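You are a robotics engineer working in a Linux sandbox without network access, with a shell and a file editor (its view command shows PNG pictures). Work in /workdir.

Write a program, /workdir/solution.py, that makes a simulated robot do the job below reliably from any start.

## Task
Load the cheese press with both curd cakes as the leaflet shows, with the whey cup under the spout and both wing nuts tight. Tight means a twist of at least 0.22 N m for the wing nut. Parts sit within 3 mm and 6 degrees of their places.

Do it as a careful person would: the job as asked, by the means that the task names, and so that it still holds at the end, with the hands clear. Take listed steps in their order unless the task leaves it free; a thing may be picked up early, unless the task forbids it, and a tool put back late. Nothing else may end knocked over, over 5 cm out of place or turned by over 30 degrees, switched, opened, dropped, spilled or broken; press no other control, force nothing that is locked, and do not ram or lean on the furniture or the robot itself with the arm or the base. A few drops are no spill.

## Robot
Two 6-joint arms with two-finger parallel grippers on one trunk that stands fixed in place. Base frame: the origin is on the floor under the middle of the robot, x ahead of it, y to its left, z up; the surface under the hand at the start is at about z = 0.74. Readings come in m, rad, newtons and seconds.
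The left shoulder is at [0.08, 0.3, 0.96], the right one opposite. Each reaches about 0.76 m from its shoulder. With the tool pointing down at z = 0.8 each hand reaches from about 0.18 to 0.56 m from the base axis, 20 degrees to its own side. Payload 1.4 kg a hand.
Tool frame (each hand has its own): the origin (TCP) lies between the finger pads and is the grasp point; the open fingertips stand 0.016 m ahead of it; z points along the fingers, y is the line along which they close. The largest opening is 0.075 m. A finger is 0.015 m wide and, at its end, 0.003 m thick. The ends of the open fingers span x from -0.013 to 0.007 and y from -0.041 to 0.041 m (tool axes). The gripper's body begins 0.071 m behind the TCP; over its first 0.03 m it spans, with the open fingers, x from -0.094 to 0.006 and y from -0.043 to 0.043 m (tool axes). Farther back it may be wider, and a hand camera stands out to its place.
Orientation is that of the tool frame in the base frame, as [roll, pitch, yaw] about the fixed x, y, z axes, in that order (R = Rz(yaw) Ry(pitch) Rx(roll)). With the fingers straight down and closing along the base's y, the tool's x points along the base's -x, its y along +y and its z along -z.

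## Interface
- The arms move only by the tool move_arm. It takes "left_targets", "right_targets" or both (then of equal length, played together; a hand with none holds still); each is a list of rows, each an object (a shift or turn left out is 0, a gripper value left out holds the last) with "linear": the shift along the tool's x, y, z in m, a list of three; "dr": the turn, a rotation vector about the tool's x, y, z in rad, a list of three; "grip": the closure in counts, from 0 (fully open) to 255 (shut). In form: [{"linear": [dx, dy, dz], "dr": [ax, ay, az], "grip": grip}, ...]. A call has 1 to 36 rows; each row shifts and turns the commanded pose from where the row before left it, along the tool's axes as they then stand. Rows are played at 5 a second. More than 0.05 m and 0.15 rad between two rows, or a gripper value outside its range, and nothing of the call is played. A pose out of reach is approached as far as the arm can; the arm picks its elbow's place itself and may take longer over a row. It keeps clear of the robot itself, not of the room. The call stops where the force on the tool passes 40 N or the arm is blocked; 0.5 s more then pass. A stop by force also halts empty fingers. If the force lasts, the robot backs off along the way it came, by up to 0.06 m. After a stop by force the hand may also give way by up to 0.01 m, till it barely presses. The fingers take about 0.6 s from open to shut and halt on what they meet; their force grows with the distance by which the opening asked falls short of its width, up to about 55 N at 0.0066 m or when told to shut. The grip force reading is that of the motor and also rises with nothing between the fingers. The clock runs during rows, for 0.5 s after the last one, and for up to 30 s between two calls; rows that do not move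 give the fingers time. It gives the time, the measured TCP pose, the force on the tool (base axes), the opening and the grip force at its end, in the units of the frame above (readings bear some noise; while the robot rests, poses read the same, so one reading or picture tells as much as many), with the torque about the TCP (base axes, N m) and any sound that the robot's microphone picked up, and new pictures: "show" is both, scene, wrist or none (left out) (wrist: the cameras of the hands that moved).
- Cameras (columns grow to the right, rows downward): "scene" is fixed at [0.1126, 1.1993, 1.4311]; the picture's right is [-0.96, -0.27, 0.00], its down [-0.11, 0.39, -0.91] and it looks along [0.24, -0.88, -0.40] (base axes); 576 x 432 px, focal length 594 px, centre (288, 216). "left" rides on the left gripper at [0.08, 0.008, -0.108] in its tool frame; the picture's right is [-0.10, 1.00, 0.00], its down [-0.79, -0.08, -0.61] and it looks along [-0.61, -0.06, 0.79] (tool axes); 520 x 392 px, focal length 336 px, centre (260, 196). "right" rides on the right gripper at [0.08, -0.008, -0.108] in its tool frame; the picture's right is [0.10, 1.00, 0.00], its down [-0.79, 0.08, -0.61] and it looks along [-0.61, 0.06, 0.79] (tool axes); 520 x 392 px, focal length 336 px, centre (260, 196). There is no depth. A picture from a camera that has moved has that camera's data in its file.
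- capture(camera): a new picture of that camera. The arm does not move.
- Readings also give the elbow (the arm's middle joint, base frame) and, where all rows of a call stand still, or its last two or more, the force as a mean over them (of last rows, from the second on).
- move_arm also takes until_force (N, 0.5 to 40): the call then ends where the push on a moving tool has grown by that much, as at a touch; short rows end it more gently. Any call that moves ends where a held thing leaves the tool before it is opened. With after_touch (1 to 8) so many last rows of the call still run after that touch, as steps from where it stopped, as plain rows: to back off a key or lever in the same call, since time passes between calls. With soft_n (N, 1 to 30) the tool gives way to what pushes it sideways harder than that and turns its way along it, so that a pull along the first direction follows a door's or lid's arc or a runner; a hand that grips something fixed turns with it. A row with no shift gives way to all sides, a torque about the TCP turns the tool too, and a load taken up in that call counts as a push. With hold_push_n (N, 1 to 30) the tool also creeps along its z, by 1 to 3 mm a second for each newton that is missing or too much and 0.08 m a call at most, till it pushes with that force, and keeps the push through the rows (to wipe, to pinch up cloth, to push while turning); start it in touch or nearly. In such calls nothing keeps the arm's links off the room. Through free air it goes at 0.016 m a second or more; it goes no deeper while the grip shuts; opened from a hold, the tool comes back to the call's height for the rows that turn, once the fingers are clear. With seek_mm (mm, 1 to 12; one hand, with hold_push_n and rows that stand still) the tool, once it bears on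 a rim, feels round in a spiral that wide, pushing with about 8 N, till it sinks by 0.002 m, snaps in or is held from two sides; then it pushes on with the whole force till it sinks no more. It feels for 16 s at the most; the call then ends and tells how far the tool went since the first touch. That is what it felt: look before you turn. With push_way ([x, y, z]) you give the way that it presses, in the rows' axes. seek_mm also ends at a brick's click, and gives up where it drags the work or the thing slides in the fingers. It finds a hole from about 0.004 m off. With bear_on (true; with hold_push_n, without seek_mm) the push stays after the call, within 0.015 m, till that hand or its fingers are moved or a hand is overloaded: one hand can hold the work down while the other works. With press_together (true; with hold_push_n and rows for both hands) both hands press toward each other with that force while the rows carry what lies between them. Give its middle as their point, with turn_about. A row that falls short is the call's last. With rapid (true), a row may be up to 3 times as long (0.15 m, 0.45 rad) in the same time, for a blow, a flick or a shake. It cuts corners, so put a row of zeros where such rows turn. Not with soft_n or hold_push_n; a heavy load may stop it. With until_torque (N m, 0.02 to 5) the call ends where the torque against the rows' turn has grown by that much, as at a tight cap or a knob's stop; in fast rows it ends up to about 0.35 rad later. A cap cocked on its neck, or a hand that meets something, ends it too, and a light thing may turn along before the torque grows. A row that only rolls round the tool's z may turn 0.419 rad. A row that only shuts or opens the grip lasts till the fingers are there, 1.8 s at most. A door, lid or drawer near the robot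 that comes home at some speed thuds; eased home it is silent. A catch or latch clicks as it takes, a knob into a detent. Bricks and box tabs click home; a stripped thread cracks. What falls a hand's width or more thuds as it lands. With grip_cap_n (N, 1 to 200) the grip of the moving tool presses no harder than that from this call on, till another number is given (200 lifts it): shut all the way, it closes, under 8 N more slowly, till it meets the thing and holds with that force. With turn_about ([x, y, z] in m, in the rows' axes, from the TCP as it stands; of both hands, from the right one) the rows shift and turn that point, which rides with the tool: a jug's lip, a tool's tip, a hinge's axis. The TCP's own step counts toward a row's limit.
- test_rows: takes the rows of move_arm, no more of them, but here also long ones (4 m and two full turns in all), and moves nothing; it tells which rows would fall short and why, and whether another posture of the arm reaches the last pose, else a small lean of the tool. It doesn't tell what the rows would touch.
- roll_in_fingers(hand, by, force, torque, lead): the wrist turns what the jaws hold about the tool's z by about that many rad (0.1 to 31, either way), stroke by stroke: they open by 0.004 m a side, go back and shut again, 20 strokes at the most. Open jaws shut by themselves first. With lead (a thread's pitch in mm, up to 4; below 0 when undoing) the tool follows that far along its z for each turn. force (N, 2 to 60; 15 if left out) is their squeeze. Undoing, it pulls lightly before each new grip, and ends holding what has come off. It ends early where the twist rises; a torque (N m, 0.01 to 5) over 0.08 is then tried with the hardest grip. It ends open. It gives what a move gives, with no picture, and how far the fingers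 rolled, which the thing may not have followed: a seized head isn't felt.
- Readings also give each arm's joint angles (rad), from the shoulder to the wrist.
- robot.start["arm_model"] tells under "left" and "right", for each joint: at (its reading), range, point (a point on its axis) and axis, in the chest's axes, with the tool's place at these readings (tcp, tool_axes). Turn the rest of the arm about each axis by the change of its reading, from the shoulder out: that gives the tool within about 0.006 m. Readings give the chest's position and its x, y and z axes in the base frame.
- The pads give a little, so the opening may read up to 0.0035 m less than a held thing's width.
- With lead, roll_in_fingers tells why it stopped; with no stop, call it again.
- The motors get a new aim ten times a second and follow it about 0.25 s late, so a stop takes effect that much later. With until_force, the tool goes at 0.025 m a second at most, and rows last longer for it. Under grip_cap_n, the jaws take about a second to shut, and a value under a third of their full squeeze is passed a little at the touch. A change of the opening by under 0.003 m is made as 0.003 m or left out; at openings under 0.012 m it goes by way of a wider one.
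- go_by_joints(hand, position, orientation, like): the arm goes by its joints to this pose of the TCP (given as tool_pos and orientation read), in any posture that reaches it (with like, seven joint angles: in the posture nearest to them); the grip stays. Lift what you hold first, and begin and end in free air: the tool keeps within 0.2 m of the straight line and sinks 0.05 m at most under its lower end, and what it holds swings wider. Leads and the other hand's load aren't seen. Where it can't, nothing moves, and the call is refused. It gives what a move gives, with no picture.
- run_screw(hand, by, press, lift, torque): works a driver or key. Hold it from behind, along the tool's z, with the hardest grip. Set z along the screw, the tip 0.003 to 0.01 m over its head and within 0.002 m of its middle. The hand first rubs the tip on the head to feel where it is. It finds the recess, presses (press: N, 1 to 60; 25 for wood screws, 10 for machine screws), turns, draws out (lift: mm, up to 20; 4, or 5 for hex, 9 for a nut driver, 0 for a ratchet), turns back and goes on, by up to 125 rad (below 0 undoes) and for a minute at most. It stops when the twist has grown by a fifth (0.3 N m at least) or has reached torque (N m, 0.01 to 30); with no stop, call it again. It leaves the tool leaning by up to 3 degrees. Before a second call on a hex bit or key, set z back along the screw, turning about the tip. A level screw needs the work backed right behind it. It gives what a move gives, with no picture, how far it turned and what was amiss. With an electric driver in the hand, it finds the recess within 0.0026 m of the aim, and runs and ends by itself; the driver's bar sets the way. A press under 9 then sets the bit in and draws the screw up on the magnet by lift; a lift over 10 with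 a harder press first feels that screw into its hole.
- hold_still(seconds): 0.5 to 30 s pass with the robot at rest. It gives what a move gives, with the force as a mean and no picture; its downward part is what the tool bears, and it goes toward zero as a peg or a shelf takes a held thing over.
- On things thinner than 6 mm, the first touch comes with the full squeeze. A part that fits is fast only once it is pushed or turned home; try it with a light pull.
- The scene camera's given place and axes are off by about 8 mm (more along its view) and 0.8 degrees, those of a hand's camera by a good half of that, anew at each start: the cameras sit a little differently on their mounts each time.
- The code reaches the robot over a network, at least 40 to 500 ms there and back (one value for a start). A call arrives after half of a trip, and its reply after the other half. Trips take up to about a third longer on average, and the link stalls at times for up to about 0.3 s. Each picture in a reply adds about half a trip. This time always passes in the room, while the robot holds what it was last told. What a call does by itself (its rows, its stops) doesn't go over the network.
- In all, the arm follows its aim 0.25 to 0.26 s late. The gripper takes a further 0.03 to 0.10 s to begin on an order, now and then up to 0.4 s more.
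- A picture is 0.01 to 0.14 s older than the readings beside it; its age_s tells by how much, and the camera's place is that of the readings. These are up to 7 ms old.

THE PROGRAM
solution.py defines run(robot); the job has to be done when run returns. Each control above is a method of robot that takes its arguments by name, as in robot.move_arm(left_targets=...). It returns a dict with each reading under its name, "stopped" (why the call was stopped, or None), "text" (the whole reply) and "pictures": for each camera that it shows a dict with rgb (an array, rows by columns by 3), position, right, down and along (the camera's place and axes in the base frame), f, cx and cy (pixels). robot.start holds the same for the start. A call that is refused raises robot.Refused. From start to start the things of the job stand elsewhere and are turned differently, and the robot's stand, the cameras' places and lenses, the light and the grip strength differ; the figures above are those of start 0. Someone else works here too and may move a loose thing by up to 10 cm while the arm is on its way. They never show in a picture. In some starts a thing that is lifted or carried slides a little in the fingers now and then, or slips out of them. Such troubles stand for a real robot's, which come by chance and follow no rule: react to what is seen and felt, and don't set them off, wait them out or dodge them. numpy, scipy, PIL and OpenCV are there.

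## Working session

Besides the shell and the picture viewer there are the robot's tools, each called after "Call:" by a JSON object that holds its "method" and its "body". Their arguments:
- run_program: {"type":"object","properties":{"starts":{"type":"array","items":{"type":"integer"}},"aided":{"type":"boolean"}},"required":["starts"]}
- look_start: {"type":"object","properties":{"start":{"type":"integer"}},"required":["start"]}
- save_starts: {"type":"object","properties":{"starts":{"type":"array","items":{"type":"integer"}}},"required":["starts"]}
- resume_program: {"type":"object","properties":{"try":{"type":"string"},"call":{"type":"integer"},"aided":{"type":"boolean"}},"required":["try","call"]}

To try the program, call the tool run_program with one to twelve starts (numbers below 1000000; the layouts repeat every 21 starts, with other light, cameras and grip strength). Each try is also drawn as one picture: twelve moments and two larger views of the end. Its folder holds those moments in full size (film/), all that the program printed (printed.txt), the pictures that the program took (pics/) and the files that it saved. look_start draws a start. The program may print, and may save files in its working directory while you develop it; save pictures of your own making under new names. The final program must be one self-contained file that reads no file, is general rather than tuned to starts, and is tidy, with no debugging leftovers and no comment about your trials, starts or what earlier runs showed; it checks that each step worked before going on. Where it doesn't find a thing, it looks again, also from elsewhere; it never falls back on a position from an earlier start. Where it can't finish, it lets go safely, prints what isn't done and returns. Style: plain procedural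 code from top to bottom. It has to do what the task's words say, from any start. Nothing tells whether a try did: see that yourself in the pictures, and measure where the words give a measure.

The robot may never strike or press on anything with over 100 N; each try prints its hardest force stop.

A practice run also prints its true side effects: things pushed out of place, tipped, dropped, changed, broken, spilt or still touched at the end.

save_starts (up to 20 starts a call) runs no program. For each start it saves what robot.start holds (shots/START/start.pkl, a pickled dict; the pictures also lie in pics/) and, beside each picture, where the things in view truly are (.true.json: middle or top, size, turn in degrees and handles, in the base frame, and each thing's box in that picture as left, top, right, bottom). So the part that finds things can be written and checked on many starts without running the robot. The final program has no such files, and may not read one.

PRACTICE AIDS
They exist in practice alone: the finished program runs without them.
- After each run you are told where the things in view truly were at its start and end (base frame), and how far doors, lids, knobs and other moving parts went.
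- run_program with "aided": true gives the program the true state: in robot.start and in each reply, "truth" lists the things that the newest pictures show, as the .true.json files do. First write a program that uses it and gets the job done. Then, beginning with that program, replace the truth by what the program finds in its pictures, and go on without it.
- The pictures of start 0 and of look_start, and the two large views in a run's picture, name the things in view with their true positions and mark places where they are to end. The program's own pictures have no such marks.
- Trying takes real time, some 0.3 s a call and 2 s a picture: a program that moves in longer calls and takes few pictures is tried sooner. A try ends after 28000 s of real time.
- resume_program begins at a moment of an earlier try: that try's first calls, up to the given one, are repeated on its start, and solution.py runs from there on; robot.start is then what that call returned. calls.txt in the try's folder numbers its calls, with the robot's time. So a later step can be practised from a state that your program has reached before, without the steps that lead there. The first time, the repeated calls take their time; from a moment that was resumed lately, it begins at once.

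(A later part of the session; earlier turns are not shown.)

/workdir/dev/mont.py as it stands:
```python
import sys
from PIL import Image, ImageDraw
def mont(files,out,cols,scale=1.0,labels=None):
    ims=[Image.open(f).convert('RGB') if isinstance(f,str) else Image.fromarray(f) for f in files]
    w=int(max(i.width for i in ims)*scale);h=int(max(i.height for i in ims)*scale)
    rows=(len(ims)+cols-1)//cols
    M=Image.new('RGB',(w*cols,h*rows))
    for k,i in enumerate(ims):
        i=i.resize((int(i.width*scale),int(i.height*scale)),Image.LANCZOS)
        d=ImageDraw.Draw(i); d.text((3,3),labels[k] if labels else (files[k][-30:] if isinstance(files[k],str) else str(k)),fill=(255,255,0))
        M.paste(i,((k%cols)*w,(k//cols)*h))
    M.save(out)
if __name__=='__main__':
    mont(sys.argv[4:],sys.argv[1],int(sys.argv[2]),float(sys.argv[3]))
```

```bash
cd /workdir/dev/src; cat 70_plan.py 80_handle.py 84_bar.py
```

```text
# ---------------------------------------------------------------- choosing grips

PAD = np.array([0.003, 0, 0.014])
ANY = np.radians(np.arange(-180, 180, 10))
LEANS = np.radians(np.arange(10, 66, 5))
BACK = 0.045


def hold(point, width, force, headings=ANY, spare=0.020, squeeze=0.0):
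    """A way to hold a part: where the pads go, and from which sides of it the fingers may come."""
    return Record(point=np.array(point, float), width=width, force=force, headings=headings,
                  opening=min(width + spare, OPEN), squeeze=squeeze)


HOLDS = dict(
    cup=[hold((0, 0, 0.024), 0.0488, 12)],
    pan=[hold((-0.056, 0, 0.0058), 0.0238, 200, [0])],
    mould=[hold((0, 0, 0.048), 0.0592, 10)],
    cake=[hold((0, 0, 0.035), 0.051, 3, squeeze=0.005)],
    follower=[hold((0, 0, 0.034), 0.022, 25)],
    bar=[hold((s * -0.055, 0, 0.0058), 0.032, 200, [np.pi * (s < 0)]) for s in SIDES],
    nut=[hold((0, 0, 0.0052), 0.018, 30, np.radians([-10, 0, 10, 170, 180, 190]), 0.024),
         hold((0, 0, 0.009), 0.044, 20, np.radians([-90, 90]))])


def grip_pose(way, heading, lean):
    """The tool in the frame of the part that it holds."""
    return leaning(way.point, heading, lean) @ frame(-PAD)


def backed(pose, by):
    return pose @ frame((0, 0, -by))


def grip_costs(arm, thing, place, grips, rise, opening, slack=0.0):
    """How awkward each grip is where the thing stands at a place, comes from above or goes up."""
    poses = place @ grips
    stops = np.stack([poses, backed(poses, BACK / 2), backed(poses, BACK), shifted(poses, rise * UP)], 1)
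    room = np.full(len(poses), -1.0)
    ahead = np.einsum('ni,ni->n', poses[:, :2, 2], unit(poses[:, :2, 3] - arm.base[:2])) > -0.15
    if ahead.any():
        room[ahead] = solve_joints(arm, stops[ahead])[1].reshape(-1, 4).min(1) + 20 * slack
    costs = np.full(len(poses), np.inf)
    fit = room > 0
    if fit.any():
        skin, around = hand_skin(opening), scenery(thing)
        tips = skin[:, 2] > -0.012
        stops = stops[fit].reshape(-1, 4, 4)
        body = clearance(stops, skin[~tips], around).reshape(-1, 4).min(1)
        body = np.minimum(body, 0.005 + clearance(poses[fit], skin[skin[:, 2] < -0.06], [(thing.shape, place)]))
        ends = clearance(stops, skin[tips], around).reshape(-1, 4).min(1)
        cost = 0.15 / (room[fit] + 0.1) + (0.007 / np.maximum(body, 1e-4)) ** 2 + 0.003 / np.maximum(ends, 1e-4)
        costs[fit] = np.where((body + slack > 0.003) & (ends + slack > 0.001), cost, np.inf)
    return costs


def plan_move(arm, thing, goal, rise, turns):
    """The best grip to carry a thing to a goal, where it may stand at any of some turns."""
    plans = []
    for way in HOLDS[thing.kind]:
        grips = np.array([grip_pose(way, heading, lean) for lean in LEANS for heading in way.headings])
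        taking = grip_costs(arm, thing, thing.pose, grips, 0.025, way.opening).reshape(len(LEANS), -1)
        costs = taking + 0.4 * (LEANS[:, None] - 0.55) ** 2 + 8 * max(-arm.side * thing.pose[1, 3] - 0.05, 0)
        for turn in (0,) if way.headings is ANY or np.isinf(taking).all() else turns:
            putting = grip_costs(arm, thing, goal @ upright(0, 0, 0, turn), grips, rise, way.width + 0.010).reshape(taking.shape)
            total = (costs + (putting.min(1, keepdims=True) if way.headings is ANY else putting)).ravel()
            plans.append(Record(arm=arm, thing=thing, way=way, grip=grips[total.argmin()], turn=turn, cost=total.min()))
    return cheapest(plans)


def cheapest(plans):
    return min(plans, key=lambda plan: plan.cost)


def best_turn(thing, goal, rise, turns):
    """How to turn a thing at its goal, now that it shows how it sits in the fingers."""
    arm = thing.holder
    grips = np.array([upright(0, 0, 0, turn) @ inv(thing.pose) for turn in turns])
    costs = grip_costs(arm, thing, goal, grips, rise, arm.way.width + 0.010, 0.002)
    if np.isinf(costs).all():
        raise Trouble(f'the {thing.kind} sits badly in the fingers')
    return turns[costs.argmin()]


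# ---------------------------------------------------------------- taking and putting

LEVEL = (1, 1, 0.5, 0.025, 0.025, 0.002)
SQUARE = (1, 1, 0.5, 0.04, 0.04, 0.06)
GRIPPED = np.array([0.0004, 0.001, 0.0004, 0.008, 0.02, 0.008])
RELEASED = np.array([0.0008, 0.0008, 0.0015, 0.02, 0.02, 0.01])
ASKEW = np.array([0.002, 0.002, 0.002, 0.05, 0.05, 0.03])


def loose_things():
    return [thing for thing in world.things if thing.kind in HOLDS and not thing.done and not thing.holder]


def shut_on(arm, thing, way):
    if way.squeeze:
        set_grip(arm, way.width - 0.001, way.force)
    set_grip(arm, 0, way.force)
    if abs(arm.opening - way.width + max(way.squeeze, 0.001)) > 0.004:
        raise Trouble(f'the fingers missed the {thing.kind}')
    hand_over(thing, arm)
    arm.way = way
    refresh_drive(arm, slice(3, 4), 0)
    thing.pose = shifted(thing.pose, (0, -carry(thing.pose, way.point[None])[0, 1], 0))
    loosen(thing, GRIPPED, inv(thing.pose))
    if way.squeeze:
        thing.shape = squeezed(thing.shape, thing.pose[1, :3], arm.opening / way.width)


def rise(arm, by):
    """Lift straight up, also under a load that is heavier than thought."""
    goal = shifted(tool_of(arm), by * UP)
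    for _ in range(4):
        follow(arm, straight(arm, goal), 0.012)
        if (goal - tool_of(arm))[2, 3] < 0.005:
            return
    raise Trouble(f'the {arm.name} arm does not come up')


def draw_back(arm, by=BACK):
    follow(arm, straight(arm, backed(tool_of(arm), by)), 0.012, free=False)


def take(plan):
    """Close in on a thing in steps, measuring it at each, and lift it."""
    arm, thing = plan.arm, plan.thing
    rest(other_than(arm))
    set_grip(arm, plan.way.opening)
    grip = thing.pose @ plan.grip
    travel(arm, reachable(arm, [shifted(backed(grip, back), up * UP) for back in (0.10, 0.07, BACK) for up in (0.04, 0.02, 0)]))
    view = sight(arm, thing)
    for other in loose_things():
        if other.share == 0 and norm((other.pose - grip)[:2, 3]) < 0.25:
            spot(other, [view], 0.12, 0.72)
    travel(arm, backed(thing.pose @ plan.grip, BACK))
    sight(arm, thing)
    if np.isinf(grip_costs(arm, thing, thing.pose, plan.grip[None], 0.025, plan.way.opening, 0.002)[0]):
        raise Trouble(f'there is no room to take the {thing.kind} that way')
    follow(arm, straight(arm, shifted(thing.pose @ plan.grip, 0.004 * UP)), 0.012)
    sight(arm, thing)
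    settle(arm, thing.pose @ plan.grip @ frame(PAD), frame(PAD), 0.001, (1, 1, 1, 0.04, 0.04, 0.04), 5)
    thing.source = upright(*thing.pose[:3, 3], yaw_of(thing.pose))
    shut_on(arm, thing, plan.way)
    rise(arm, 0.025)
    sight(arm, thing)


def let_go(arm, height):
    """Open the fingers round a thing that then stands at this height, and draw them back."""
    thing = arm.held
    set_grip(arm, arm.way.width + 0.010)
    hand_over(thing, None)
    loosen(thing, RELEASED)
    thing.pose = shifted(thing.pose, (height - thing.pose[2, 3]) * UP)
    draw_back(arm)


def set_down(thing, place):
    arm = thing.holder
    travel(arm, shifted(place, 0.02 * UP) @ inv(thing.pose))
    look(arm)
    settle(arm, shifted(place, 0.01 * UP), thing.pose, 0.002, LEVEL, 2)
    follow(arm, straight(arm, shifted(place, -0.002 * UP) @ inv(thing.pose)), 0.004, free=False)
    let_go(arm, place[2, 3])
    sight(arm, thing)


def sinking(arm, thing):
    """How the thing moves for each metre that it sinks when the shoulder alone lowers the arm."""
    pose, rates = chain(arm, joints_of(arm))
    rate = rates[:3, 1] + np.cross(rates[3:, 1], place_of(thing)[:3, 3] - pose[:3, 3])
    return rate / -rate[2], np.eye(6)[1] / -rate[2]


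def rod_frame(side, height, yaw=0.0):
    return world.press.pose @ upright(0, side * ROD_Y, height, yaw)


def watch_rod(arm, side):
    """Hold the camera near the top of a rod."""
    top = rod_frame(side, ROD_TOP)[:3, 3]
    travel(arm, reachable(arm, [leaning(top + (-away * np.cos(heading), -away * np.sin(heading), 0.05), heading, lean)
                                for heading in -arm.side * np.radians([70, 60, 50, 40]) for lean in (0.6, 0.75)
                                for away in (0.06, 0.09, 0.12)]))


def seat_in(base, place, mouth, until, within, play=0.0, front=0.0, turns=ANY, rod=0):
    """A seat by its place on a base.  Its mouth is so high, a part is let go so high, has to be
    lined up within so much and has so much play.  It may have to come in from the front,
    or go over a rod, which the other hand's camera then watches."""
    return Record(base=base, place=place, mouth=mouth, until=until, within=within, play=play, front=front,
                  turns=turns, rod=rod, lowest=max(until, 0), rise=mouth - max(until, 0) + 0.015)


def over_seat(seat, height, turn=0.0):
    return upright(*carry(seat.base.pose, seat.place + height * UP[None])[0], yaw_of(seat.base.pose) + turn)


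def line_up(thing, seat, turn, aside):
    """Hold a thing just over the mouth of its seat."""
    arm, weights = thing.holder, SQUARE if len(seat.turns) == 1 else LEVEL
    for _ in range(5):
        if seat.rod:
            look(other_than(arm), thing)
        sight(arm, thing, seat.base)
        goal = shifted(over_seat(seat, seat.mouth, turn), aside - 0.0025 * sinking(arm, thing)[0])
        if settle(arm, goal, thing.pose, seat.within, weights, 0) and norm((place_of(thing) - goal)[:2, 3]) < 1.3 * seat.within:
            return
        settle(arm, goal, thing.pose, 0.8 * seat.within, weights, 4)


def check_seat(arm, thing, seat):
    """Make sure that a thing sits where it belongs, if need be from other sides."""
    look(arm, thing, seat.base)
    for aside in (0, 0.4, -0.4):
        if not thing.share:
            loosen(thing, ASKEW * abs(aside))
            travel(arm, overlook(arm, thing.pose[:3, 3] + thing.shape.high[2] * UP, aside, 0.2))
            look(arm, thing, seat.base)
    thing.lost = not thing.share
    miss = inv(over_seat(seat, 0)) @ thing.pose
    turned = abs(yaw_of(miss)) if len(seat.turns) == 1 else 0
    if thing.lost or norm(miss[:3, 3]) > 0.003 + seat.play or max(tilt_of(miss), turned) > 0.09:
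        raise Trouble(f'the {thing.kind} does not sit in its place')


def sink(thing, seat, turn, aside):
    """Lower a lined-up thing, into a deep seat first only a little; tells whether it went in."""
    arm = thing.holder

    def height():
        return (place_of(thing) - over_seat(seat, 0))[2, 3]

    stages = [(seat.mouth - 0.007, seat.mouth - 0.003)] * (seat.mouth - seat.lowest > 0.012)
    stages.append((seat.until, seat.lowest + min(0.5 * (seat.mouth - seat.lowest), 0.006)))
    for depth, enough in stages:
        start = min(height(), seat.mouth - 0.002)
        entered = joints_of(arm) + sinking(arm, thing)[1] * (height() - start)
        depths = np.linspace(start, depth, int(abs(start - depth) / 0.012) + 2)[1:]
        path = through(arm, [shifted(over_seat(seat, level, turn), aside) @ inv(thing.pose) for level in depths], entered)
        follow(arm, [entered, *path], 0.004, free=False)
        look(arm)
        if height() > enough:
            rise(arm, max(seat.mouth + 0.006 - height(), 0.008))
            return False
    return True


def put(thing, seat):
    """Lower a held thing into its seat and let go."""
    arm = thing.holder
    turn = best_turn(thing, over_seat(seat, seat.lowest), seat.rise, seat.turns)

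    def at(height, short=0.0):
        return over_seat(seat, height, turn) @ frame((-short, 0, 0))

    travel(arm, at(seat.mouth + 0.015, seat.front) @ inv(thing.pose))
    if seat.front:
        sight(arm, thing, seat.base)
        settle(arm, at(seat.mouth + 0.015, seat.front), thing.pose, 0.002, SQUARE, 3)
        follow(arm, straight(arm, at(seat.mouth + 0.012) @ inv(thing.pose)), 0.012)
    if seat.rod:
        watch_rod(other_than(arm), seat.rod)
    for aside in seat.within * 1.5 * np.array([(0, 0, 0), (0, 0, 0), (1, 0, 0), (-1, 0, 0), (0, 1, 0), (0, -1, 0)]):
        line_up(thing, seat, turn, aside)
        if sink(thing, seat, turn, aside):
            let_go(arm, at(0)[2, 3])
            return check_seat(arm, thing, seat)
    raise Trouble(f'the {thing.kind} does not go into its seat')


# ---------------------------------------------------------------- the bar

FLAT = hold((0.080, 0, 0.008), 0.016, 200, spare=0.026)
BAR_REST = 0.169
HANDED = np.array([0.001, 0.001, 0.001, 0.03, 0.03, 0.03])


def plan_bar(bar, giver):
    """One hand lifts the bar by its sides.  No arm reaches over the rods with that grip,
    so the other hand takes it over in the air, by its top and bottom."""
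    taker = other_than(giver)
    side = taker.side
    grips = np.array([leaning(FLAT.point + (0.02 * skew, -0.003 * side, 0), side * (skew - np.pi / 2), np.pi / 2,
                              side * np.pi / 2) @ frame(-PAD) for skew in np.radians([-5, 5, 12])])
    seat = world.press.pose @ upright(0, 0, BAR_REST, side * np.pi / 2)
    seated = grip_costs(taker, bar, seat, grips, 0.05, FLAT.width + 0.010)
    meetings = [upright(x, side * y, 1.0, side * yaw) for x in (0.36, 0.41) for y in (-0.13, -0.08) for yaw in (0.9, 1.2)]
    costs = np.array([seated + grip_costs(taker, bar, meeting, grips, 0, FLAT.opening) for meeting in meetings])
    meeting, grip = np.unravel_index(costs.argmin(), costs.shape)
    plan = plan_move(giver, bar, meetings[meeting], 0, (0, np.pi))
    plan.cost += costs.min()
    plan.flip = upright(0, 0, 0, plan.turn)
    plan.meeting, plan.second = meetings[meeting] @ plan.flip, plan.flip @ grips[grip]
    return plan


def pass_bar(plan):
    bar, giver, taker = plan.thing, plan.arm, other_than(plan.arm)
    travel(giver, plan.meeting @ inv(bar.pose))
    sight(giver, bar)
    set_grip(taker, FLAT.opening)
    travel(taker, backed(place_of(bar) @ plan.second, 0.06))
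    sight(taker, bar)
    settle(taker, backed(place_of(bar) @ plan.second, 0.04), np.eye(4), 0.002, SQUARE, 3)
    follow(taker, straight(taker, place_of(bar) @ plan.second), 0.012)
    sight(giver, bar)
    sight(taker, bar)
    settle(taker, place_of(bar) @ plan.second @ frame(PAD), frame(PAD), 0.0012, (1, 1, 1, 0.06, 0.06, 0.04), 5)
    shut_on(taker, bar, Record(**{**vars(FLAT), 'point': carry(plan.flip, FLAT.point[None])[0]}))
    bar.source, bar.flip = None, plan.flip
    loosen(bar, HANDED, inv(bar.pose))
    set_grip(giver, OPEN)
    draw_back(giver)
    look(giver, bar)
    sight(taker, bar)


def thread_bar(bar):
    """Slip the near hole over its rod with the far end a little raised, then the far one."""
    arm, press = bar.holder, world.press
    watcher, side = other_than(arm), arm.side
    near, far = bar.flip @ frame((ROD_Y, 0, 0)), bar.flip @ frame((-ROD_Y, 0, 0))

    def over(rod, height, slope):
        return rod_frame(rod, ROD_TOP + height, side * np.pi / 2) @ frame(turn=(0, slope, 0))

    def height_of(hole):
        return (inv(press.pose) @ place_of(bar) @ hole)[2, 3] - ROD_TOP

    def see():
        look(watcher, bar)
        look(arm, bar)

    rest(watcher)
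    travel(arm, over(side, 0.018, 0.035) @ inv(bar.pose @ near))
    watch_rod(watcher, -side)
    for _ in range(5):
        for _ in range(5):
            see()
            goal = shifted(over(side, 0, 0.035), -0.0025 * sinking(arm, bar)[0])
            if settle(arm, goal, bar.pose @ near, 0.0004, (1, 1, 0.4, 0.06, 0.015, 0.05), 0):
                break
            settle(arm, goal, bar.pose @ near, 0.0005, (1, 1, 0.4, 0.06, 0.015, 0.05), 4)
        follow(arm, [joints_of(arm) + sinking(arm, bar)[1] * (height_of(near) + 0.005)], 0.004, free=False)
        see()
        if height_of(near) < -0.0025:
            break
        rise(arm, 0.008)
    else:
        raise Trouble('the bar does not go over the first rod')
    for _ in range(5):
        for _ in range(4):
            goal = over(-side, 0.002, 0.035)
            if settle(arm, goal, bar.pose @ far, 0.0005, (1, 0.3, 0.3, 0.05, 0.015, 0.15), 0):
                break
            settle(arm, goal, bar.pose @ far, 0.0005, (1, 0.3, 0.3, 0.05, 0.015, 0.15), 3, False)
            see()
        follow(arm, straight(arm, over(side, -0.007, -0.005) @ inv(bar.pose @ near)), 0.002, free=False)
        see()
        if height_of(far) < -0.003:
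            break
        follow(arm, straight(arm, over(side, -0.005, 0.04) @ inv(bar.pose @ near)), 0.004, free=False)
        see()
    else:
        raise Trouble('the bar does not go over the second rod')
    follow(arm, straight(arm, over(side, BAR_REST - ROD_TOP - 0.001, 0) @ inv(bar.pose @ near)), 0.004, free=False)
    see()
    if max(height_of(near), height_of(far)) > BAR_REST - ROD_TOP + 0.012:
        raise Trouble('the bar jams on the rods')
    let_go(arm, rod_frame(0, BAR_REST)[2, 3])
    look(watcher, bar)
    sight(arm, bar)
    if max(height_of(near), height_of(far)) > BAR_REST - ROD_TOP + 0.004:
        raise Trouble('the bar does not lie on the followers')
```

```bash
cd /workdir/dev/src; cat 86_nuts.py 90_job.py; cat ../steps.py ../ed.py
```

```text
# ---------------------------------------------------------------- the wing nuts

THREAD_START = 0.192
ON_ROD = np.array([0.0004, 0.0004, 0.0005, 0.003, 0.003, 0.03])
LOOKING, TURNING = 0.84, 1.36
SWING = 1.18
ON_HUB = 0.0182
TIGHT, FIRM = 0.35, 1.1
LEFT_THE_TOOL = 'the held thing left the tool'


def bearing_of(arm, nut):
    return np.arctan2(*(nut.pose[:3, 3] - arm.base)[1::-1])


def heading_of(arm):
    return np.arctan2(*tool_of(arm)[1::-1, 2])


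def gap_under(nut):
    return (inv(all_of('bar')[0].pose) @ nut.pose)[2, 3] - 0.016


def around_nut(nut, heading, lean, height):
    """The tool with both wings of a nut between its fingers, and their tips so high over its foot."""
    return upright(*nut.pose[:3, 3], heading) @ leaning((0.021, 0, height), 0, lean) @ frame(-FINGER_BACK[0] * (1, 0, 1))


def swing(arm, nut, heading, lean, height):
    """Carry the fingers round a nut."""
    now = (heading_of(arm), np.arccos(-tool_of(arm)[2, 2]))
    stops = np.linspace(now, (heading, lean), int(norm(np.subtract(now, (heading, lean))) / 0.2) + 2)[1:]
    follow(arm, through(arm, [around_nut(nut, *stop, height) for stop in stops]), 0.033, free=False)


def see_nut(arm, nut):
    """Measure how high a nut is on its rod and how it is turned."""
    view = steady_view(arm)
    measure(view, world.press, 0.5, True)
    measure(view, all_of('bar')[0], 0.5, True)
    on_press = inv(world.press.pose) @ nut.pose
    height, yaw = min(on_press[2, 3], THREAD_START), yaw_of(on_press)
    others, turns = blockers(view, nut), np.radians(np.arange(-90, 90, 7.5))
    fits = [fit_edges(view, nut.shape, inv(camera_of(view)) @ rod_frame(arm.side, height, yaw + turn),
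                      np.diag(np.square(ON_ROD * (1.5, 1.5, 1.5, 1, 1, 1))), others) for turn in turns]
    scores = [fit.share - 0.05 * abs(turn) if fit else 0 for fit, turn in zip(fits, turns)]
    best = np.argmax(scores)
    if scores[best] < 0.5:
        raise Trouble(f'the {arm.name} nut is not seen on its rod')
    reset_thing(nut, rod_frame(arm.side, height, yaw + turns[best] + fits[best].x[5]), ON_ROD)
    measure(view, nut, 0.5)


def twist_on(arm, nut):
    """The torque with which the nut resists being tightened."""
    twists = []
    for _ in range(4):
        take_reading(world.robot.hold_still(seconds=1.0))
        lever = tool_of(arm)[:3, 3] - nut.pose[:3, 3]
        twists.append(world.reading[arm.name + '_wrist_torque'] + np.cross(lever, world.reading[arm.name + '_contact_force']))
    return np.mean(twists, axis=0)[2]


def stroke(arm, nut):
    """Turn a nut by up to half a turn; tells whether it is tight.  The fingers shut on the wings
    at a slant and swing round.  A nut that resists pries them apart, so their squeeze limits the twist.
    It is tight when it no longer creeps under a firm twist."""
    middle = bearing_of(arm, nut)
    end = middle - SWING
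    heading = np.clip(end + (yaw_of(nut.pose) - 0.45 - end) % np.pi - 0.15, end, middle + SWING)
    step, force = (0.45, 28) if gap_under(nut) < 0.0015 else (np.pi, 15)
    height = 0.002 if gap_under(nut) > 0.006 else 0.004
    swing(arm, nut, heading, TURNING, 0.005)
    set_grip(arm, 0, force)
    tight = False
    for _ in range(30):
        if arm.opening < ON_HUB and heading <= end:
            break
        if arm.opening < ON_HUB:
            heading = max(heading - step, end)
            try:
                swing(arm, nut, heading, TURNING, height)
            except Trouble:
                if LEFT_THE_TOOL not in (world.reading['stopped'] or ''):
                    raise
            continue
        before = arm.opening
        twist = twist_on(arm, nut)
        if arm.opening > ON_HUB and twist < FIRM and force < 50:
            force *= 1.4
            set_grip(arm, 0, force)
        elif before - arm.opening < 0.00025:
            tight = twist > TIGHT
            break
    nut.pose = upright(*nut.pose[:3, 3], heading_of(arm) + np.arcsin(min(arm.opening / 0.046, 1)))
    set_grip(arm, 0.06)
    swing(arm, nut, middle, LOOKING, 0.007)
    see_nut(arm, nut)
    return tight


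def screw(side, gap=-1.0):
    """Turn a nut down till it is tight, or so near to the bar; tells whether it had to be turned."""
    arm, nut = world.arms[side < 0], world.nuts[side]
    rest(other_than(arm))
    set_grip(arm, 0.06)
    travel(arm, backed(around_nut(nut, bearing_of(arm, nut), LOOKING, 0.007), 0.06))
    look(arm, nut)
    follow(arm, straight(arm, backed(tool_of(arm), -0.06)), 0.012)
    see_nut(arm, nut)
    for count in range(30):
        yaw = yaw_of(nut.pose)
        if gap_under(nut) < gap or stroke(arm, nut):
            draw_back(arm, 0.06)
            return count > 0 or abs(wrapped(yaw_of(nut.pose) - yaw, np.pi)) > 0.15
    raise Trouble(f'the {arm.name} nut does not get tight')


def tighten_nuts():
    """Bring both nuts down to the bar, then tighten them in turn till neither gives any more."""
    screw(1, 0.0012)
    screw(-1)
    for side in SIDES * 4:
        if not screw(side):
            return
    raise Trouble('the nuts keep giving')


# ---------------------------------------------------------------- the job

SYMMETRY = dict(pan=(0,), bar=(0, np.pi), nut=(0, np.pi))
AWKWARD = 9.0


def free_places(thing):
    """Open places on the table, spread out from the middle in front of the press."""
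    grid = np.array([(x, y, TABLE + 0.005) for x in np.arange(0.30, 0.56, 0.03) for y in np.arange(-0.51, 0.52, 0.03)])
    gaps = np.min([distance(shape, carry(inv(at), grid)) for shape, at in scenery(thing)], axis=0)
    gaps -= norm(thing.shape.skin[:, :2], axis=1).max()
    places = []
    for k in np.argsort(norm(grid[:, :2] - (0.33, 0), axis=1) - 4 * np.minimum(gaps, 0.05)):
        if gaps[k] > 0.02 and all(norm(grid[k] - place[:3, 3]) > 0.1 for place in places):
            places.append(upright(*grid[k, :2], TABLE))
    return places[:10]


def make_way(thing, plan_for):
    """Move a thing, or else a neighbour, to a place where a good plan for it opens up."""
    for mover in sorted(loose_things(), key=lambda other: norm((other.pose - thing.pose)[:2, 3]))[:4]:
        stood, turns = mover.pose, SYMMETRY.get(mover.kind, ANY)
        for place in free_places(mover):
            move = cheapest([plan_move(arm, mover, place, 0.02, turns) for arm in world.arms])
            mover.pose = place
            helps = move.cost < AWKWARD and plan_for(thing).cost < AWKWARD
            mover.pose = stood
            if helps:
                take(move)
                return set_down(mover, place @ upright(0, 0, 0, best_turn(mover, place, 0.02, turns)))


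def fetch(kind, plan_for):
    """Take the part of a kind that is easiest to bring to its place."""
    plan = cheapest([plan_for(thing) for thing in loose_things() if thing.kind == kind])
    if plan.cost > AWKWARD:
        make_way(plan.thing, plan_for)
        plan = plan_for(plan.thing)
    if np.isinf(plan.cost):
        raise Trouble(f'there is no way to take the {kind}')
    take(plan)
    return plan


def load(kind, seat):
    goal, arms = over_seat(seat, seat.lowest), [arm for arm in world.arms if arm.side != -seat.rod]
    thing = fetch(kind, lambda part: cheapest([plan_move(arm, part, goal, seat.rise, seat.turns) for arm in arms])).thing
    put(thing, seat)
    thing.done = True
    return thing


def load_cup():
    load('cup', seat_in(world.press, (CUP_X, 0, PLATE), 0.0065, -0.004, 0.0006, play=0.002))


def load_pan():
    load('pan', seat_in(world.press, (0, 0, BED), 0.008, -0.004, 0.0007, front=0.065, turns=(0,)))


def load_mould(side):
    world.moulds[side] = load('mould', seat_in(all_of('pan')[0], (0, side * MOULD_Y, 0.004), 0.004, -0.004, 0.0006))


def load_cake(side):
    load('cake', seat_in(world.moulds[side], (0, 0, 0.0035), 0.0665, 0.0405, 0.001, play=0.004))


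def load_follower(side):
    load('follower', seat_in(world.moulds[side], (0, 0, 0.049), 0.021, 0.001, 0.0008, play=0.002))


def load_bar():
    bar = all_of('bar')[0]
    if not bar.holder:
        pass_bar(fetch('bar', lambda part: cheapest([plan_bar(part, arm) for arm in world.arms])))
    thread_bar(bar)
    bar.done = True


def load_nut(side):
    world.nuts[side] = load('nut', seat_in(world.press, (0, side * ROD_Y, THREAD_START), ROD_TOP - THREAD_START,
                                           -0.004, 0.0005, play=0.002, turns=ANY[::2], rod=side))


STEPS = [('finding the parts', find_parts), ('the cup', load_cup), ('the pan', load_pan),
         ('the right mould', load_mould, -1), ('the left mould', load_mould, 1),
         ('the left cake', load_cake, 1), ('the right cake', load_cake, -1),
         ('the left follower', load_follower, 1), ('the right follower', load_follower, -1),
         ('the bar', load_bar), ('the right nut', load_nut, -1), ('the left nut', load_nut, 1),
         ('tightening the nuts', tighten_nuts)]


def empty_hands():
    """After a mishap: open and draw back, note what has dropped, and put back what is still held."""
    for arm in sorted(world.arms, key=lambda arm: arm.held is not None):
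        thing = arm.held
        if thing:
            set_grip(arm, 0, arm.way.force)
        if thing and arm.opening > 0.6 * arm.way.width:
            rise(arm, 0.045)
            if thing.source is not None:
                set_down(thing, thing.source)
            continue
        if thing:
            hand_over(thing, None)
            reset_thing(thing, upright(*thing.pose[:2, 3], TABLE, yaw_of(thing.pose)), STANDING)
            thing.lost = True
        if clearance(tool_of(arm)[None], moving_skin(arm), obstacles(arm))[0] < 0.02:
            set_grip(arm, max(arm.opening, 0.06))
            draw_back(arm)


def insist(step, *arguments):
    """Do a step; after a mishap, sort things out and do it again.  Tells whether it got done."""
    for attempt in range(6):
        try:
            if attempt:
                empty_hands()
            for thing in world.things:
                if thing.lost and step is not withdraw:
                    find_again(thing)
            step(*arguments)
            return True
        except (Trouble, world.robot.Refused) as trouble:
            print(f'Mishap: {trouble}.')
    return False


def withdraw():
    empty_hands()
    for arm in world.arms:
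        rest(arm)


def begin(robot):
    world.robot, world.reading, world.cov = robot, robot.start, np.zeros((0, 0))
    world.things, world.press, world.moulds, world.nuts = [], None, {}, {}
    world.arms = [make_arm('left', 1), make_arm('right', -1)]
    correct(np.zeros(len(world.cov)))
    take_reading(robot.start)


def run(robot):
    begin(robot)
    steps = list(STEPS)
    while steps and insist(*steps[0][1:]):
        steps.pop(0)
    insist(withdraw)
    print('Not done: ' + ', '.join(step[0] for step in steps) + '.' if steps else 'The press is loaded and both nuts are tight.')
from dv import *
import glob,resource
def go(robot,runs=None,until=None,then=None,more=()):
    """runs: folders whose checkpoint is matched to robot.start"""
    try:
        first=0
        if robot.start['time']>0:
            key=lambda r:np.r_[r['left_joint angles'],r['right_joint angles'],1e-4*r['time']]
            d,f=min((np.abs(key(pickle.load(open(f,'rb'))['reading'])-key(robot.start)).max(),f) for r in runs for f in glob.glob(f'/workdir/runs/{r}/ck_*.pkl'))
            restore(robot,f);first=int(f.split('ck_')[1][:2])+1 if then is None else then;say('resumed',f,d)
        else: begin(Logged(robot))
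        trace()
        S=list(P.STEPS)+list(more)
        for k,(name,f,*a) in enumerate(S):
            if k<first: continue
            if not P.insist(f,*a): say('NOT DONE',name);break
            checkpoint('%02d'%k)
            if k==until: break
        else: say('ALL DONE')
        if until is None: P.insist(P.withdraw)
    except Exception as e:
        import traceback;tb=traceback.extract_tb(e.__traceback__);say('CRASH',repr(e),[f'{f.name}:{f.lineno}' for f in tb[1:]])
    finally:
        u=resource.getrusage(0);say(' END cpu',round(u.ru_utime),'MB',u.ru_maxrss//1000);world.robot.save()
def sub(f,a,b):
    s=open('/workdir/dev/src/'+f).read();assert s.count(a)==1,(f,a,s.count(a));open('/workdir/dev/src/'+f,'w').write(s.replace(a,b))
def between(f,a,b,new):
    s=open('/workdir/dev/src/'+f).read();assert s.count(a)==1,(f,a,s.count(a));i=s.index(a);j=s.index(b,i+1) if b else len(s)
    open('/workdir/dev/src/'+f,'w').write(s[:i]+new+s[j:])
```

```bash
cd /workdir/dev; cat dv.py rep.py build.sh; ls ../runs | tail -30; df -h /workdir | tail -1; nproc
```

```text
# development helpers
import sys,pickle,time; sys.path.insert(0,'/workdir/dev')
import press as P
from press import *
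from mont import mont
np.set_printoptions(precision=2,suppress=True,linewidth=170)
def init(start):
    world.__dict__.clear(); begin(Record(start=start))
def dots(rgb,sets,s=2,box=None):
    im=cv2.resize(np.ascontiguousarray(np.clip(rgb,0,255).astype(np.uint8)),None,fx=s,fy=s,interpolation=cv2.INTER_CUBIC)
    for uv,col in sets:
        for u,v in uv:
            if abs(u)<2000 and abs(v)<2000: cv2.circle(im,(int(((u+.5)*s-.5)*16),int(((v+.5)*s-.5)*16)),14,col,-1,cv2.LINE_AA,4)
    return im if box is None else im[box[1]*s:box[3]*s,box[0]*s:box[2]*s]
def overlay_sets(view):
    sets=[]
    for t in world.things:
        seen=inv(camera_of(view))@place_of(t);p,w=visible_edges(view,t.shape,seen,blockers(view,t))
        sets.append((project(view,carry(seen,p)),(0,255,0) if t.holder else (255,0,0)))
    for sh,at in hand_parts(view.opening)[:2]:
        sets.append((project(view,carry(inv(mount_of(view.arm))@at,sh.points[::3])),(255,255,0)))
    return sets
def overlay(view,s=2): return dots(view.image,overlay_sets(view),s)

# ---- logging robot
import os,json
class Logged:
    def __init__(s,robot,calls=0):
        s._r=robot;s.start=robot.start;s.Refused=robot.Refused;s.n=calls;s.log=[('start',{},s._slim(robot.start))];s.t0=time.time()
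    def _slim(s,d):
        d=dict(d)
        if d.get('pictures'): d['pictures']={k:{**v,'rgb':None} for k,v in d['pictures'].items()}
        return d
    def __getattr__(s,name):
        f=getattr(s._r,name)
        def call(**kw):
            d=f(**kw);s.n+=1;s.log.append((name,kw,s._slim(d)))
            if d.get('truth'): world.truth=d['truth']
            return d
        return call
    def save(s,f='log.pkl'): pickle.dump(s.log,open(f,'wb'))
class _L:
    def __init__(s,out): s.out=out
    def write(s,x):
        if s.out or 'runs/' not in os.getcwd(): sys.stdout.write(x)
        if 'runs/' in os.getcwd(): open('trace.txt','a').write(x)
    def flush(s): sys.stdout.flush()
LOG,BOTH=_L(0),_L(1)
def say(*a):
    r=getattr(world,'robot',None)
    print(f"[{getattr(r,'n',0)} t={world.reading.get('time',0):.0f} w={time.time()-getattr(r,'t0',time.time()):.0f}]",*a,flush=True,file=LOG if a and str(a[0]).startswith(' ') or a[0]=='CHECKPOINT' else BOTH)
def checkpoint(name):
    pickle.dump(dict({k:v for k,v in world.__dict__.items() if k not in('robot','view')},calls=world.robot.n),open(f'ck_{name}.pkl','wb'));say('CHECKPOINT',name)
def restore(robot,f):
    d=pickle.load(open(f,'rb'));world.__dict__.clear();world.__dict__.update(d);world.robot=Logged(robot,d['calls'])
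    for a in world.arms:
        if a.held: a.held.shape=Record(**{**vars(SHAPES[a.held.kind]),'squeeze':a.held.shape.squeeze})
    for t in world.things:
        if not t.holder: t.shape=SHAPES[t.kind]
def savepic(im,name):
    os.makedirs('ov',exist_ok=True);cv2.imwrite(f'ov/{world.robot.n:04d}_{name}.jpg',im[...,::-1],[1,90])

NAMES={'whey pan':'pan','cheese mould':'mould','curd cake':'cake','wooden follower':'follower','pressure bar':'bar','whey cup':'cup','wing nut':'nut','curd board':'board'}
def true_pose(t):
    k=NAMES[t['name']];yaw=np.radians(t['yaw']+90*(k=='pan'));p=upright(*t['centre'][:2],t['foot_top_z'][0],yaw)
    return k,(p@frame((0.0155,0,0)) if k=='pan' else p)
def nearest_truth(thing):
    c=[true_pose(t)+(t,) for t in getattr(world,'truth',[]) if NAMES.get(t['name'])==thing.kind]
    return min(c,key=lambda x:norm(x[1][:3,3]-place_of(thing)[:3,3]))[2] if c else None
def tell(thing):
    t=nearest_truth(thing);p=place_of(thing);c=carry(p,((thing.shape.low+thing.shape.high)/2)[None])[0]
    return f"{thing.kind} est {(c*1e3).round(1)} yaw {np.degrees(yaw_of(p)):.1f} tilt {np.degrees(tilt_of(p)):.1f}"+(f" | true {np.array(t['centre'])*1e3} yaw {t['yaw']} tilt {t['tilt']}" if t else '')
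def wrap(name,after=None,before=None):
    f=getattr(P,name)
    def g(*a,**k):
        n=getattr(world.robot,'n',0)
        if before: before(*a,**k)
        r=f(*a,**k)
        if after: after(r,n,*a,**k)
        return r
    setattr(P,name,g)
def desc(p):
    if not np.isfinite(p.cost): return 'NONE'
    a=p.thing.pose@p.grip
    return '%s %s %.1f w%d l%d h%d'%(p.thing.kind,p.arm.name[0],p.cost,p.way.width*1e3,round(np.degrees(np.arccos(-a[2,2]))),round(np.degrees(np.arctan2(a[1,2],a[0,2]))))
def tw(arm):
    return world.reading[arm.name+'_wrist_torque'][2]
def trace(pics=True):
    def look(v,n,arm,*h):
        say(' look',arm.name[0],' '.join(f'{t.kind[:3]}{t.share:.2f}' for t in world.things if t.share is not None),*[tell(a.held) for a in world.arms if a.held])
        if pics: savepic(overlay(v),arm.name[0])
    def settle(r,n,arm,goal,point,*a,**k):
        now=tool_of(arm)@point
        if world.robot.n>n: say(' settle',r,world.robot.n-n,'calls',((now-goal)[:3,3]*1e3).round(1),(turn_of(now@inv(goal))*1e3).round())
    wrap('align',lambda r,n,v:r or say(' UNALIGNED',v.arm.name[0]));wrap('sink',lambda r,n,t,*a:r or say(' BLOCKED',tell(t)))
    wrap('look',look);wrap('settle',settle)
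    wrap('set_grip',lambda r,n,arm,*a:say(' grip',a,'->',arm.opening,world.reading[arm.name+'_grasp_force']))
    wrap('loosen',before=lambda t,sp,*a:say(' LOOSEN',t.kind) if sp is P.SLIPPED or sp is P.NUDGED else 0)
    wrap('search',lambda r,n,v,kind,*a,**k:say(' search',kind,[(round(float(p.share),2),round(float(p.score),2),(p.pose[:2,3]*1e3).round().astype(int).tolist()) for p in r[:4]]))
    wrap('take',lambda r,n,p:say(' TAKEN',tell(p.thing)),lambda p:say(' TAKE',desc(p),tell(p.thing)))
    wrap('line_up',lambda r,n,t,*a:say(' LINED',tell(t)))
    wrap('set_down',lambda r,n,t,*a:say(' SETDOWN',tell(t)))
    wrap('put',lambda r,n,t,*a:say(' PUT',tell(t)))
    wrap('pass_bar',lambda r,n,p:say(' PASSED',tell(p.thing)))
    wrap('thread_bar',lambda r,n,t:say(' PUT',tell(t)))
    wrap('find_again',lambda r,n,t:say(' FOUND',tell(t)))
    wrap('twist_on',lambda r,n,arm,nut:say(' twist',round(r,2),arm.opening,world.reading[arm.name+'_grasp_force']))
    wrap('stroke',lambda r,n,arm,nut:say(' STROKE',arm.name[0],r,round(gap_under(nut),4),tell(nut)))
    wrap('screw',lambda r,n,*a:say(' SCREW',a,r))
    v0=P.take_view
    def take_view(arm): world.view=v0(arm);return world.view
    P.take_view=take_view
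    if pics: wrap('see_nut',lambda r,n,arm,nut:savepic(overlay(world.view),arm.name[0]))
    i0=Trouble.__init__
    def ti(s,msg):
        import traceback;i0(s,msg);say(' TROUBLE',msg,'<',' '.join(f.name for f in traceback.extract_stack()[:-1] if f.filename.endswith('press.py'))[-90:])
    Trouble.__init__=ti
def aims_of(log,name):
    """commanded joints after each call, by integrating the rows from the start pose"""
    init(log[0][2]);arm=world.arms[name=='right'];arm.stand=np.eye(4);pose=chain(arm,arm.q)[0];q=arm.q;out=[q]
    for m,kw,r in log[1:]:
        for row in kw.get(name+'_targets',[]):
            pose=pose@frame(row.get('linear',(0,0,0)),row.get('dr',(0,0,0)));q=solve_joints(arm,pose,q)[0][0]
        if r.get('stopped'): q=np.array(r[name+'_joint angles'])[JOINTS];pose=chain(arm,q)[0]
        out.append(q)
    return arm,out


import sys,glob,re
for d in sorted(sum([glob.glob(f'/workdir/runs/{a}*') for a in sys.argv[1:]],[])):
    try: L=open(d+'/trace.txt').read().split('\n')
    except OSError: print(d,'no trace');continue
    ck=[l for l in L if 'CHECKPOINT' in l]
    print('==',d[14:],'last',ck[-1] if ck else None,[l[l.index(']')+2:] for l in L if ' END ' in l or 'ALL DONE' in l or 'NOT DONE' in l],'lined',sum('LINED' in l for l in L),'blocked',sum('BLOCKED' in l for l in L),'unal',sum('UNALIGNED' in l for l in L),'strokes',sum('STROKE' in l for l in L))
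    for l in [l for l in L if 'TROUBLE' in l or 'CRASH' in l or 'FOUND' in l][:9]: print('  ',re.sub(r' w=\d+','',l).replace('insist ','').replace('TROUBLE ','')[:190])
#!/bin/sh
cat /workdir/dev/src/*.py > /workdir/dev/press.py
019_start3
020_start3
021_start3
022_start3
023_start3
024_start3
025_start3
026_start3
027_start3
028_start3
029_start3
030_start3
031_start3
032_start21
032_start22
032_start23
032_start25
032_start26
032_start27
032_start35
033_start28
033_start29
033_start30
033_start31
033_start32
033_start33
033_start34
033_start36
033_start37
033_start56
/dev/vda        252G  5.2G   77G   7% /
2
```

```bash
cd /workdir/runs; d=$(ls -d 033*56*); echo $d; grep -n -E "CHECKPOINT 11" $d/trace.txt; sed -n '/CHECKPOINT 11/,$p' $d/trace.txt | cut -c1-220 | head -120
```

```text
033_start56
329:[515 t=1051 w=1340] CHECKPOINT 11
[515 t=1051 w=1340] CHECKPOINT 11
[517 t=1058 w=1345]  grip (0.06,) -> 0.0595 0.1
[519 t=1061 w=1348]  look l pre0.89 mou0.91 mou0.88 fol0.97 fol0.92 bar0.96 nut0.96 nut0.95
[523 t=1075 w=1364]  grip (0, 15) -> 0.0156 12.5
[525 t=1084 w=1375]  grip (0.06,) -> 0.0602 0.1
[527 t=1089 w=1381]  STROKE l False 0.0074 nut est [597.3 100.4 943.3] yaw -71.0 tilt 0.0 | true [588. 100. 943.] yaw -72.0 tilt 0
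[529 t=1100 w=1391]  grip (0, 15) -> 0.0156 12.3
[531 t=1108 w=1401]  grip (0.06,) -> 0.0602 0.1
[533 t=1113 w=1407]  STROKE l False 0.007 nut est [597.1 100.4 942.9] yaw -71.3 tilt 0.0 | true [588. 100. 943.] yaw 108.0 tilt 0
[535 t=1125 w=1417]  grip (0, 15) -> 0.0156 11.5
[537 t=1133 w=1427]  grip (0.06,) -> 0.0598 0.1
[539 t=1138 w=1434]  STROKE l False 0.0066 nut est [597.1 100.4 942.5] yaw -71.2 tilt 0.0 | true [588. 100. 942.] yaw -72.0 tilt 0
[541 t=1150 w=1443]  grip (0, 15) -> 0.0156 13.5
[543 t=1158 w=1452]  grip (0.06,) -> 0.0602 0.1
[545 t=1164 w=1459]  STROKE l False 0.0062 nut est [597.  100.2 942.1] yaw -70.9 tilt 0.0 | true [588. 100. 941.] yaw 108.0 tilt 0
[547 t=1175 w=1469]  grip (0, 15) -> 0.0156 13.0
[549 t=1184 w=1478]  grip (0.06,) -> 0.0605 0.0
[551 t=1188 w=1483]  STROKE l False 0.0056 nut est [597.1 100.1 941.5] yaw -71.2 tilt 0.0 | true [588. 100. 941.] yaw -72.0 tilt 0
[553 t=1200 w=1493]  grip (0, 15) -> 0.0156 11.2
[554 t=1202 w=1495]  TROUBLE the left arm stopped in row 5 (left hand): the held thing left the tool; the commanded pose is now the measured one < insist tighten_nuts screw stroke swing follow play
[555 t=1204 w=1497]  grip (0.06,) -> 0.0598 0.1
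[557 t=1208 w=1502]  STROKE l False 0.0052 nut est [597.2 100.2 941.1] yaw 30.0 tilt 0.0 | true [588. 100. 940.] yaw -150.0 tilt 0
[559 t=1217 w=1510]  grip (0, 15) -> 0.0156 12.5
[561 t=1224 w=1519]  grip (0.06,) -> 0.0605 0.0
[563 t=1229 w=1525]  STROKE l False 0.0049 nut est [597.2  99.8 940.8] yaw -70.0 tilt 0.0 | true [588. 100. 940.] yaw 109.0 tilt 0
[565 t=1240 w=1534]  grip (0, 15) -> 0.0156 13.0
[567 t=1249 w=1543]  grip (0.06,) -> 0.0602 0.0
[569 t=1254 w=1550]  STROKE l False 0.0042 nut est [597.2  99.8 940.2] yaw -83.9 tilt 0.0 | true [588. 100. 939.] yaw -86.0 tilt 0
[571 t=1265 w=1559]  grip (0, 15) -> 0.0153 12.6
[572 t=1267 w=1561]  TROUBLE the left arm stopped in row 6 (left hand): the held thing left the tool; the commanded pose is now the measured one < insist tighten_nuts screw stroke swing follow play
[573 t=1269 w=1563]  grip (0.06,) -> 0.0595 0.1
[575 t=1273 w=1568]  STROKE l False 0.0039 nut est [597.3  99.9 939.9] yaw 27.5 tilt 0.0 | true [588. 100. 939.] yaw -152.0 tilt 0
[577 t=1282 w=1576]  grip (0, 15) -> 0.0156 13.1
[579 t=1289 w=1585]  grip (0.06,) -> 0.0598 0.0
[581 t=1294 w=1591]  STROKE l False 0.0036 nut est [597.3  99.7 939.6] yaw -70.6 tilt 0.0 | true [588. 100. 939.] yaw 109.0 tilt 0
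[583 t=1306 w=1599]  grip (0, 15) -> 0.0065 49.5
[585 t=1314 w=1609]  grip (0.06,) -> 0.0602 0.1
[587 t=1319 w=1615]  STROKE l False 0.0031 nut est [597.2  99.7 939. ] yaw -85.8 tilt 0.0 | true [588. 100. 938.] yaw -87.0 tilt 0
[589 t=1331 w=1624]  grip (0, 15) -> 0.0156 13.6
[591 t=1340 w=1635]  grip (0.06,) -> 0.0595 0.0
[593 t=1345 w=1641]  STROKE l False 0.0023 nut est [597.3  99.7 938.2] yaw -71.1 tilt 0.0 | true [588. 100. 938.] yaw 108.0 tilt 0
[595 t=1356 w=1650]  grip (0, 15) -> 0.0156 12.7
[597 t=1364 w=1661]  grip (0.06,) -> 0.0602 0.0
[599 t=1369 w=1667]  STROKE l False 0.0017 nut est [597.4  99.7 937.7] yaw -71.0 tilt 0.0 | true [588. 100. 937.] yaw -72.0 tilt 0
[601 t=1381 w=1676]  grip (0, 15) -> 0.0156 13.3
[603 t=1389 w=1685]  grip (0.06,) -> 0.0595 0.1
[605 t=1394 w=1690]  STROKE l False 0.0012 nut est [597.3  99.7 937.1] yaw -70.7 tilt 0.0 | true [588. 100. 936.] yaw 108.0 tilt 0
[606 t=1399 w=1693]  SCREW (1, 0.0012) True
[608 t=1404 w=1696]  grip (0.06,) -> 0.0595 0.2
[610 t=1409 w=1700]  look r pre0.80 mou0.77 mou0.81 fol0.95 fol0.71 bar0.84 nut0.80 nut0.85
[614 t=1423 w=1711]  grip (0, 15) -> 0.016 13.3
[616 t=1431 w=1718]  grip (0.06,) -> 0.0602 0.1
[618 t=1436 w=1724]  STROKE r False 0.0068 nut est [ 598.6 -100.8  943.1] yaw -30.2 tilt 0.0 | true [ 588. -100.  942.] yaw 150.0 tilt 0
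[620 t=1446 w=1732]  grip (0, 15) -> 0.0326 10.8
[624 t=1454 w=1746]  twist 0.15 0.0323 10.3
[625 t=1455 w=1749]  grip (0, 21.0) -> 0.0323 19.3
[629 t=1463 w=1763]  twist 0.34 0.0323 19.5
[630 t=1464 w=1765]  grip (0, 29.4) -> 0.032 30.0
[634 t=1472 w=1779]  twist 0.51 0.032 29.7
[635 t=1473 w=1782]  grip (0, 41.16) -> 0.032 40.0
[639 t=1480 w=1791]  twist 0.65 0.032 39.2
[640 t=1482 w=1793]  grip (0, 57.62399999999999) -> 0.0316 51.0
[644 t=1489 w=1802]  twist 0.67 0.0316 50.4
[645 t=1491 w=1803]  grip (0.06,) -> 0.0598 0.1
[647 t=1496 w=1810]  STROKE r True 0.007 nut est [ 598.4 -100.5  943.2] yaw 132.4 tilt 0.0 | true [ 588. -100.  942.] yaw 131.0 tilt 0
[648 t=1501 w=1812]  SCREW (-1,) True
[650 t=1506 w=1816]  grip (0.06,) -> 0.0595 0.0
[652 t=1510 w=1820]  look l pre0.90 mou0.89 mou0.89 fol0.96 fol0.91 bar0.84 nut0.94 nut0.94
[656 t=1525 w=1831]  grip (0, 28) -> 0.0153 25.1
[657 t=1527 w=1833]  TROUBLE the left arm stopped in row 5 (left hand): the held thing left the tool; the commanded pose is now the measured one < insist tighten_nuts screw stroke swing follow play
[663 t=1543 w=1862]  grip (0.06,) -> 0.0602 0.0
[665 t=1548 w=1868]  STROKE l False 0.0007 nut est [597.4  99.6 936.7] yaw -84.9 tilt 0.0 | true [588. 100. 936.] yaw -86.0 tilt 0
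[667 t=1558 w=1877]  grip (0, 28) -> 0.0153 24.5
[674 t=1577 w=1916]  grip (0.06,) -> 0.0598 0.0
[676 t=1582 w=1921]  STROKE l False 0.0008 nut est [597.4  99.3 936.7] yaw -72.1 tilt 0.0 | true [588. 100. 935.] yaw 108.0 tilt 0
[678 t=1592 w=1930]  grip (0, 28) -> 0.0054 26.2
[682 t=1604 w=1950]  TROUBLE the left arm stopped in row 5 (left hand): the force on the tool passed its limit at 43 N (the readings are from after the stop); the commanded pose is now the measured one < insist tighten_n
[683 t=1605 w=1952]  grip (0.06,) -> 0.0602 0.0
[685 t=1610 w=1955]  grip (0.06,) -> 0.0602 0.0
[687 t=1613 w=1958]  look l pre0.84 mou0.93 mou0.81 fol0.97 fol0.71 bar0.00 nut0.62 nut0.97
[689 t=1618 w=1962]  LOOSEN bar
[690 t=1623 w=1966]  SCREW (1, 0.0012) False
[692 t=1628 w=1969]  grip (0.06,) -> 0.0598 0.1
[694 t=1632 w=1973]  look r pre0.82 mou0.85 mou0.90 fol0.83 fol0.66 bar0.78 nut0.91 nut0.90
[696 t=1636 w=1976]  UNALIGNED r
[700 t=1650 w=1990]  grip (0, 15) -> 0.032 11.6
[704 t=1657 w=2000]  twist 0.16 0.032 11.5
[705 t=1658 w=2002]  grip (0, 21.0) -> 0.032 19.7
[709 t=1666 w=2013]  twist 0.24 0.032 18.8
[710 t=1667 w=2015]  grip (0, 29.4) -> 0.032 30.1
[714 t=1675 w=2029]  twist 0.42 0.032 29.7
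[715 t=1676 w=2032]  grip (0, 41.16) -> 0.0316 40.7
[719 t=1684 w=2045]  twist 0.54 0.0316 40.1
[720 t=1685 w=2048]  grip (0, 57.62399999999999) -> 0.0316 50.5
[724 t=1692 w=2062]  twist 0.65 0.0316 50.9
[725 t=1694 w=2064]  grip (0.06,) -> 0.0595 0.0
[727 t=1699 w=2070]  STROKE r True 0.0064 nut est [ 598.3 -100.7  942.6] yaw 131.7 tilt 0.0 | true [ 588. -100.  942.] yaw 131.0 tilt 0
[728 t=1704 w=2073]  SCREW (-1,) False
[730 t=1709 w=2077]  grip (0.06,) -> 0.0602 0.0
[732 t=1713 w=2081]  look l pre0.87 mou0.92 mou0.90 fol0.95 fol0.94 bar0.73 nut0.84 nut0.88
[736 t=1726 w=2094]  grip (0, 28) -> 0.0156 25.0
[738 t=1731 w=2102]  grip (0.06,) -> 0.0605 0.0
[740 t=1736 w=2108]  STROKE l False -0.0007 nut est [597.3  99.4 935.2] yaw -70.2 tilt 0.0 | true [588. 100. 934.] yaw -71.0 tilt 0
[742 t=1746 w=2119]  grip (0, 28) -> 0.0153 24.8
[743 t=1749 w=2124]  TROUBLE the left arm stopped in row 6 (left hand): the held thing left the tool; the commanded pose is now the measured one < insist tighten_nuts screw stroke swing follow play
[749 t=1764 w=2156]  grip (0.06,) -> 0.0602 0.1
[751 t=1770 w=2162]  STROKE l False -0.0006 nut est [597.4  99.3 935.4] yaw -85.6 tilt 0.0 | true [588. 100. 934.] yaw 94.0 tilt 1
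[753 t=1779 w=2170]  grip (0, 28) -> 0.0316 24.6
[757 t=1786 w=2184]  twist 0.59 0.0177 23.2
[766 t=1809 w=2234]  twist 0.89 0.0309 27.8
[767 t=1810 w=2237]  grip (0, 39.199999999999996) -> 0.0309 40.5
[771 t=1818 w=2250]  twist 1.14 0.0309 39.8
[772 t=1820 w=2255]  grip (0.06,) -> 0.0598 0.0
[774 t=1825 w=2259]  STROKE l True -0.0006 nut est [597.3  99.4 935.3] yaw -33.0 tilt 0.0 | true [588. 100. 934.] yaw -33.0 tilt 1
[775 t=1829 w=2262]  SCREW (1,) True
[777 t=1835 w=2266]  grip (0.06,) -> 0.0595 0.1
[779 t=1839 w=2270]  look r pre0.79 mou0.69 mou0.85 bar0.69 nut0.88 nut0.79
[783 t=1853 w=2291]  grip (0, 15) -> 0.0326 11.4
[787 t=1861 w=2308]  twist 0.28 0.0326 10.5
[788 t=1862 w=2311]  grip (0, 21.0) -> 0.0323 19.6
```

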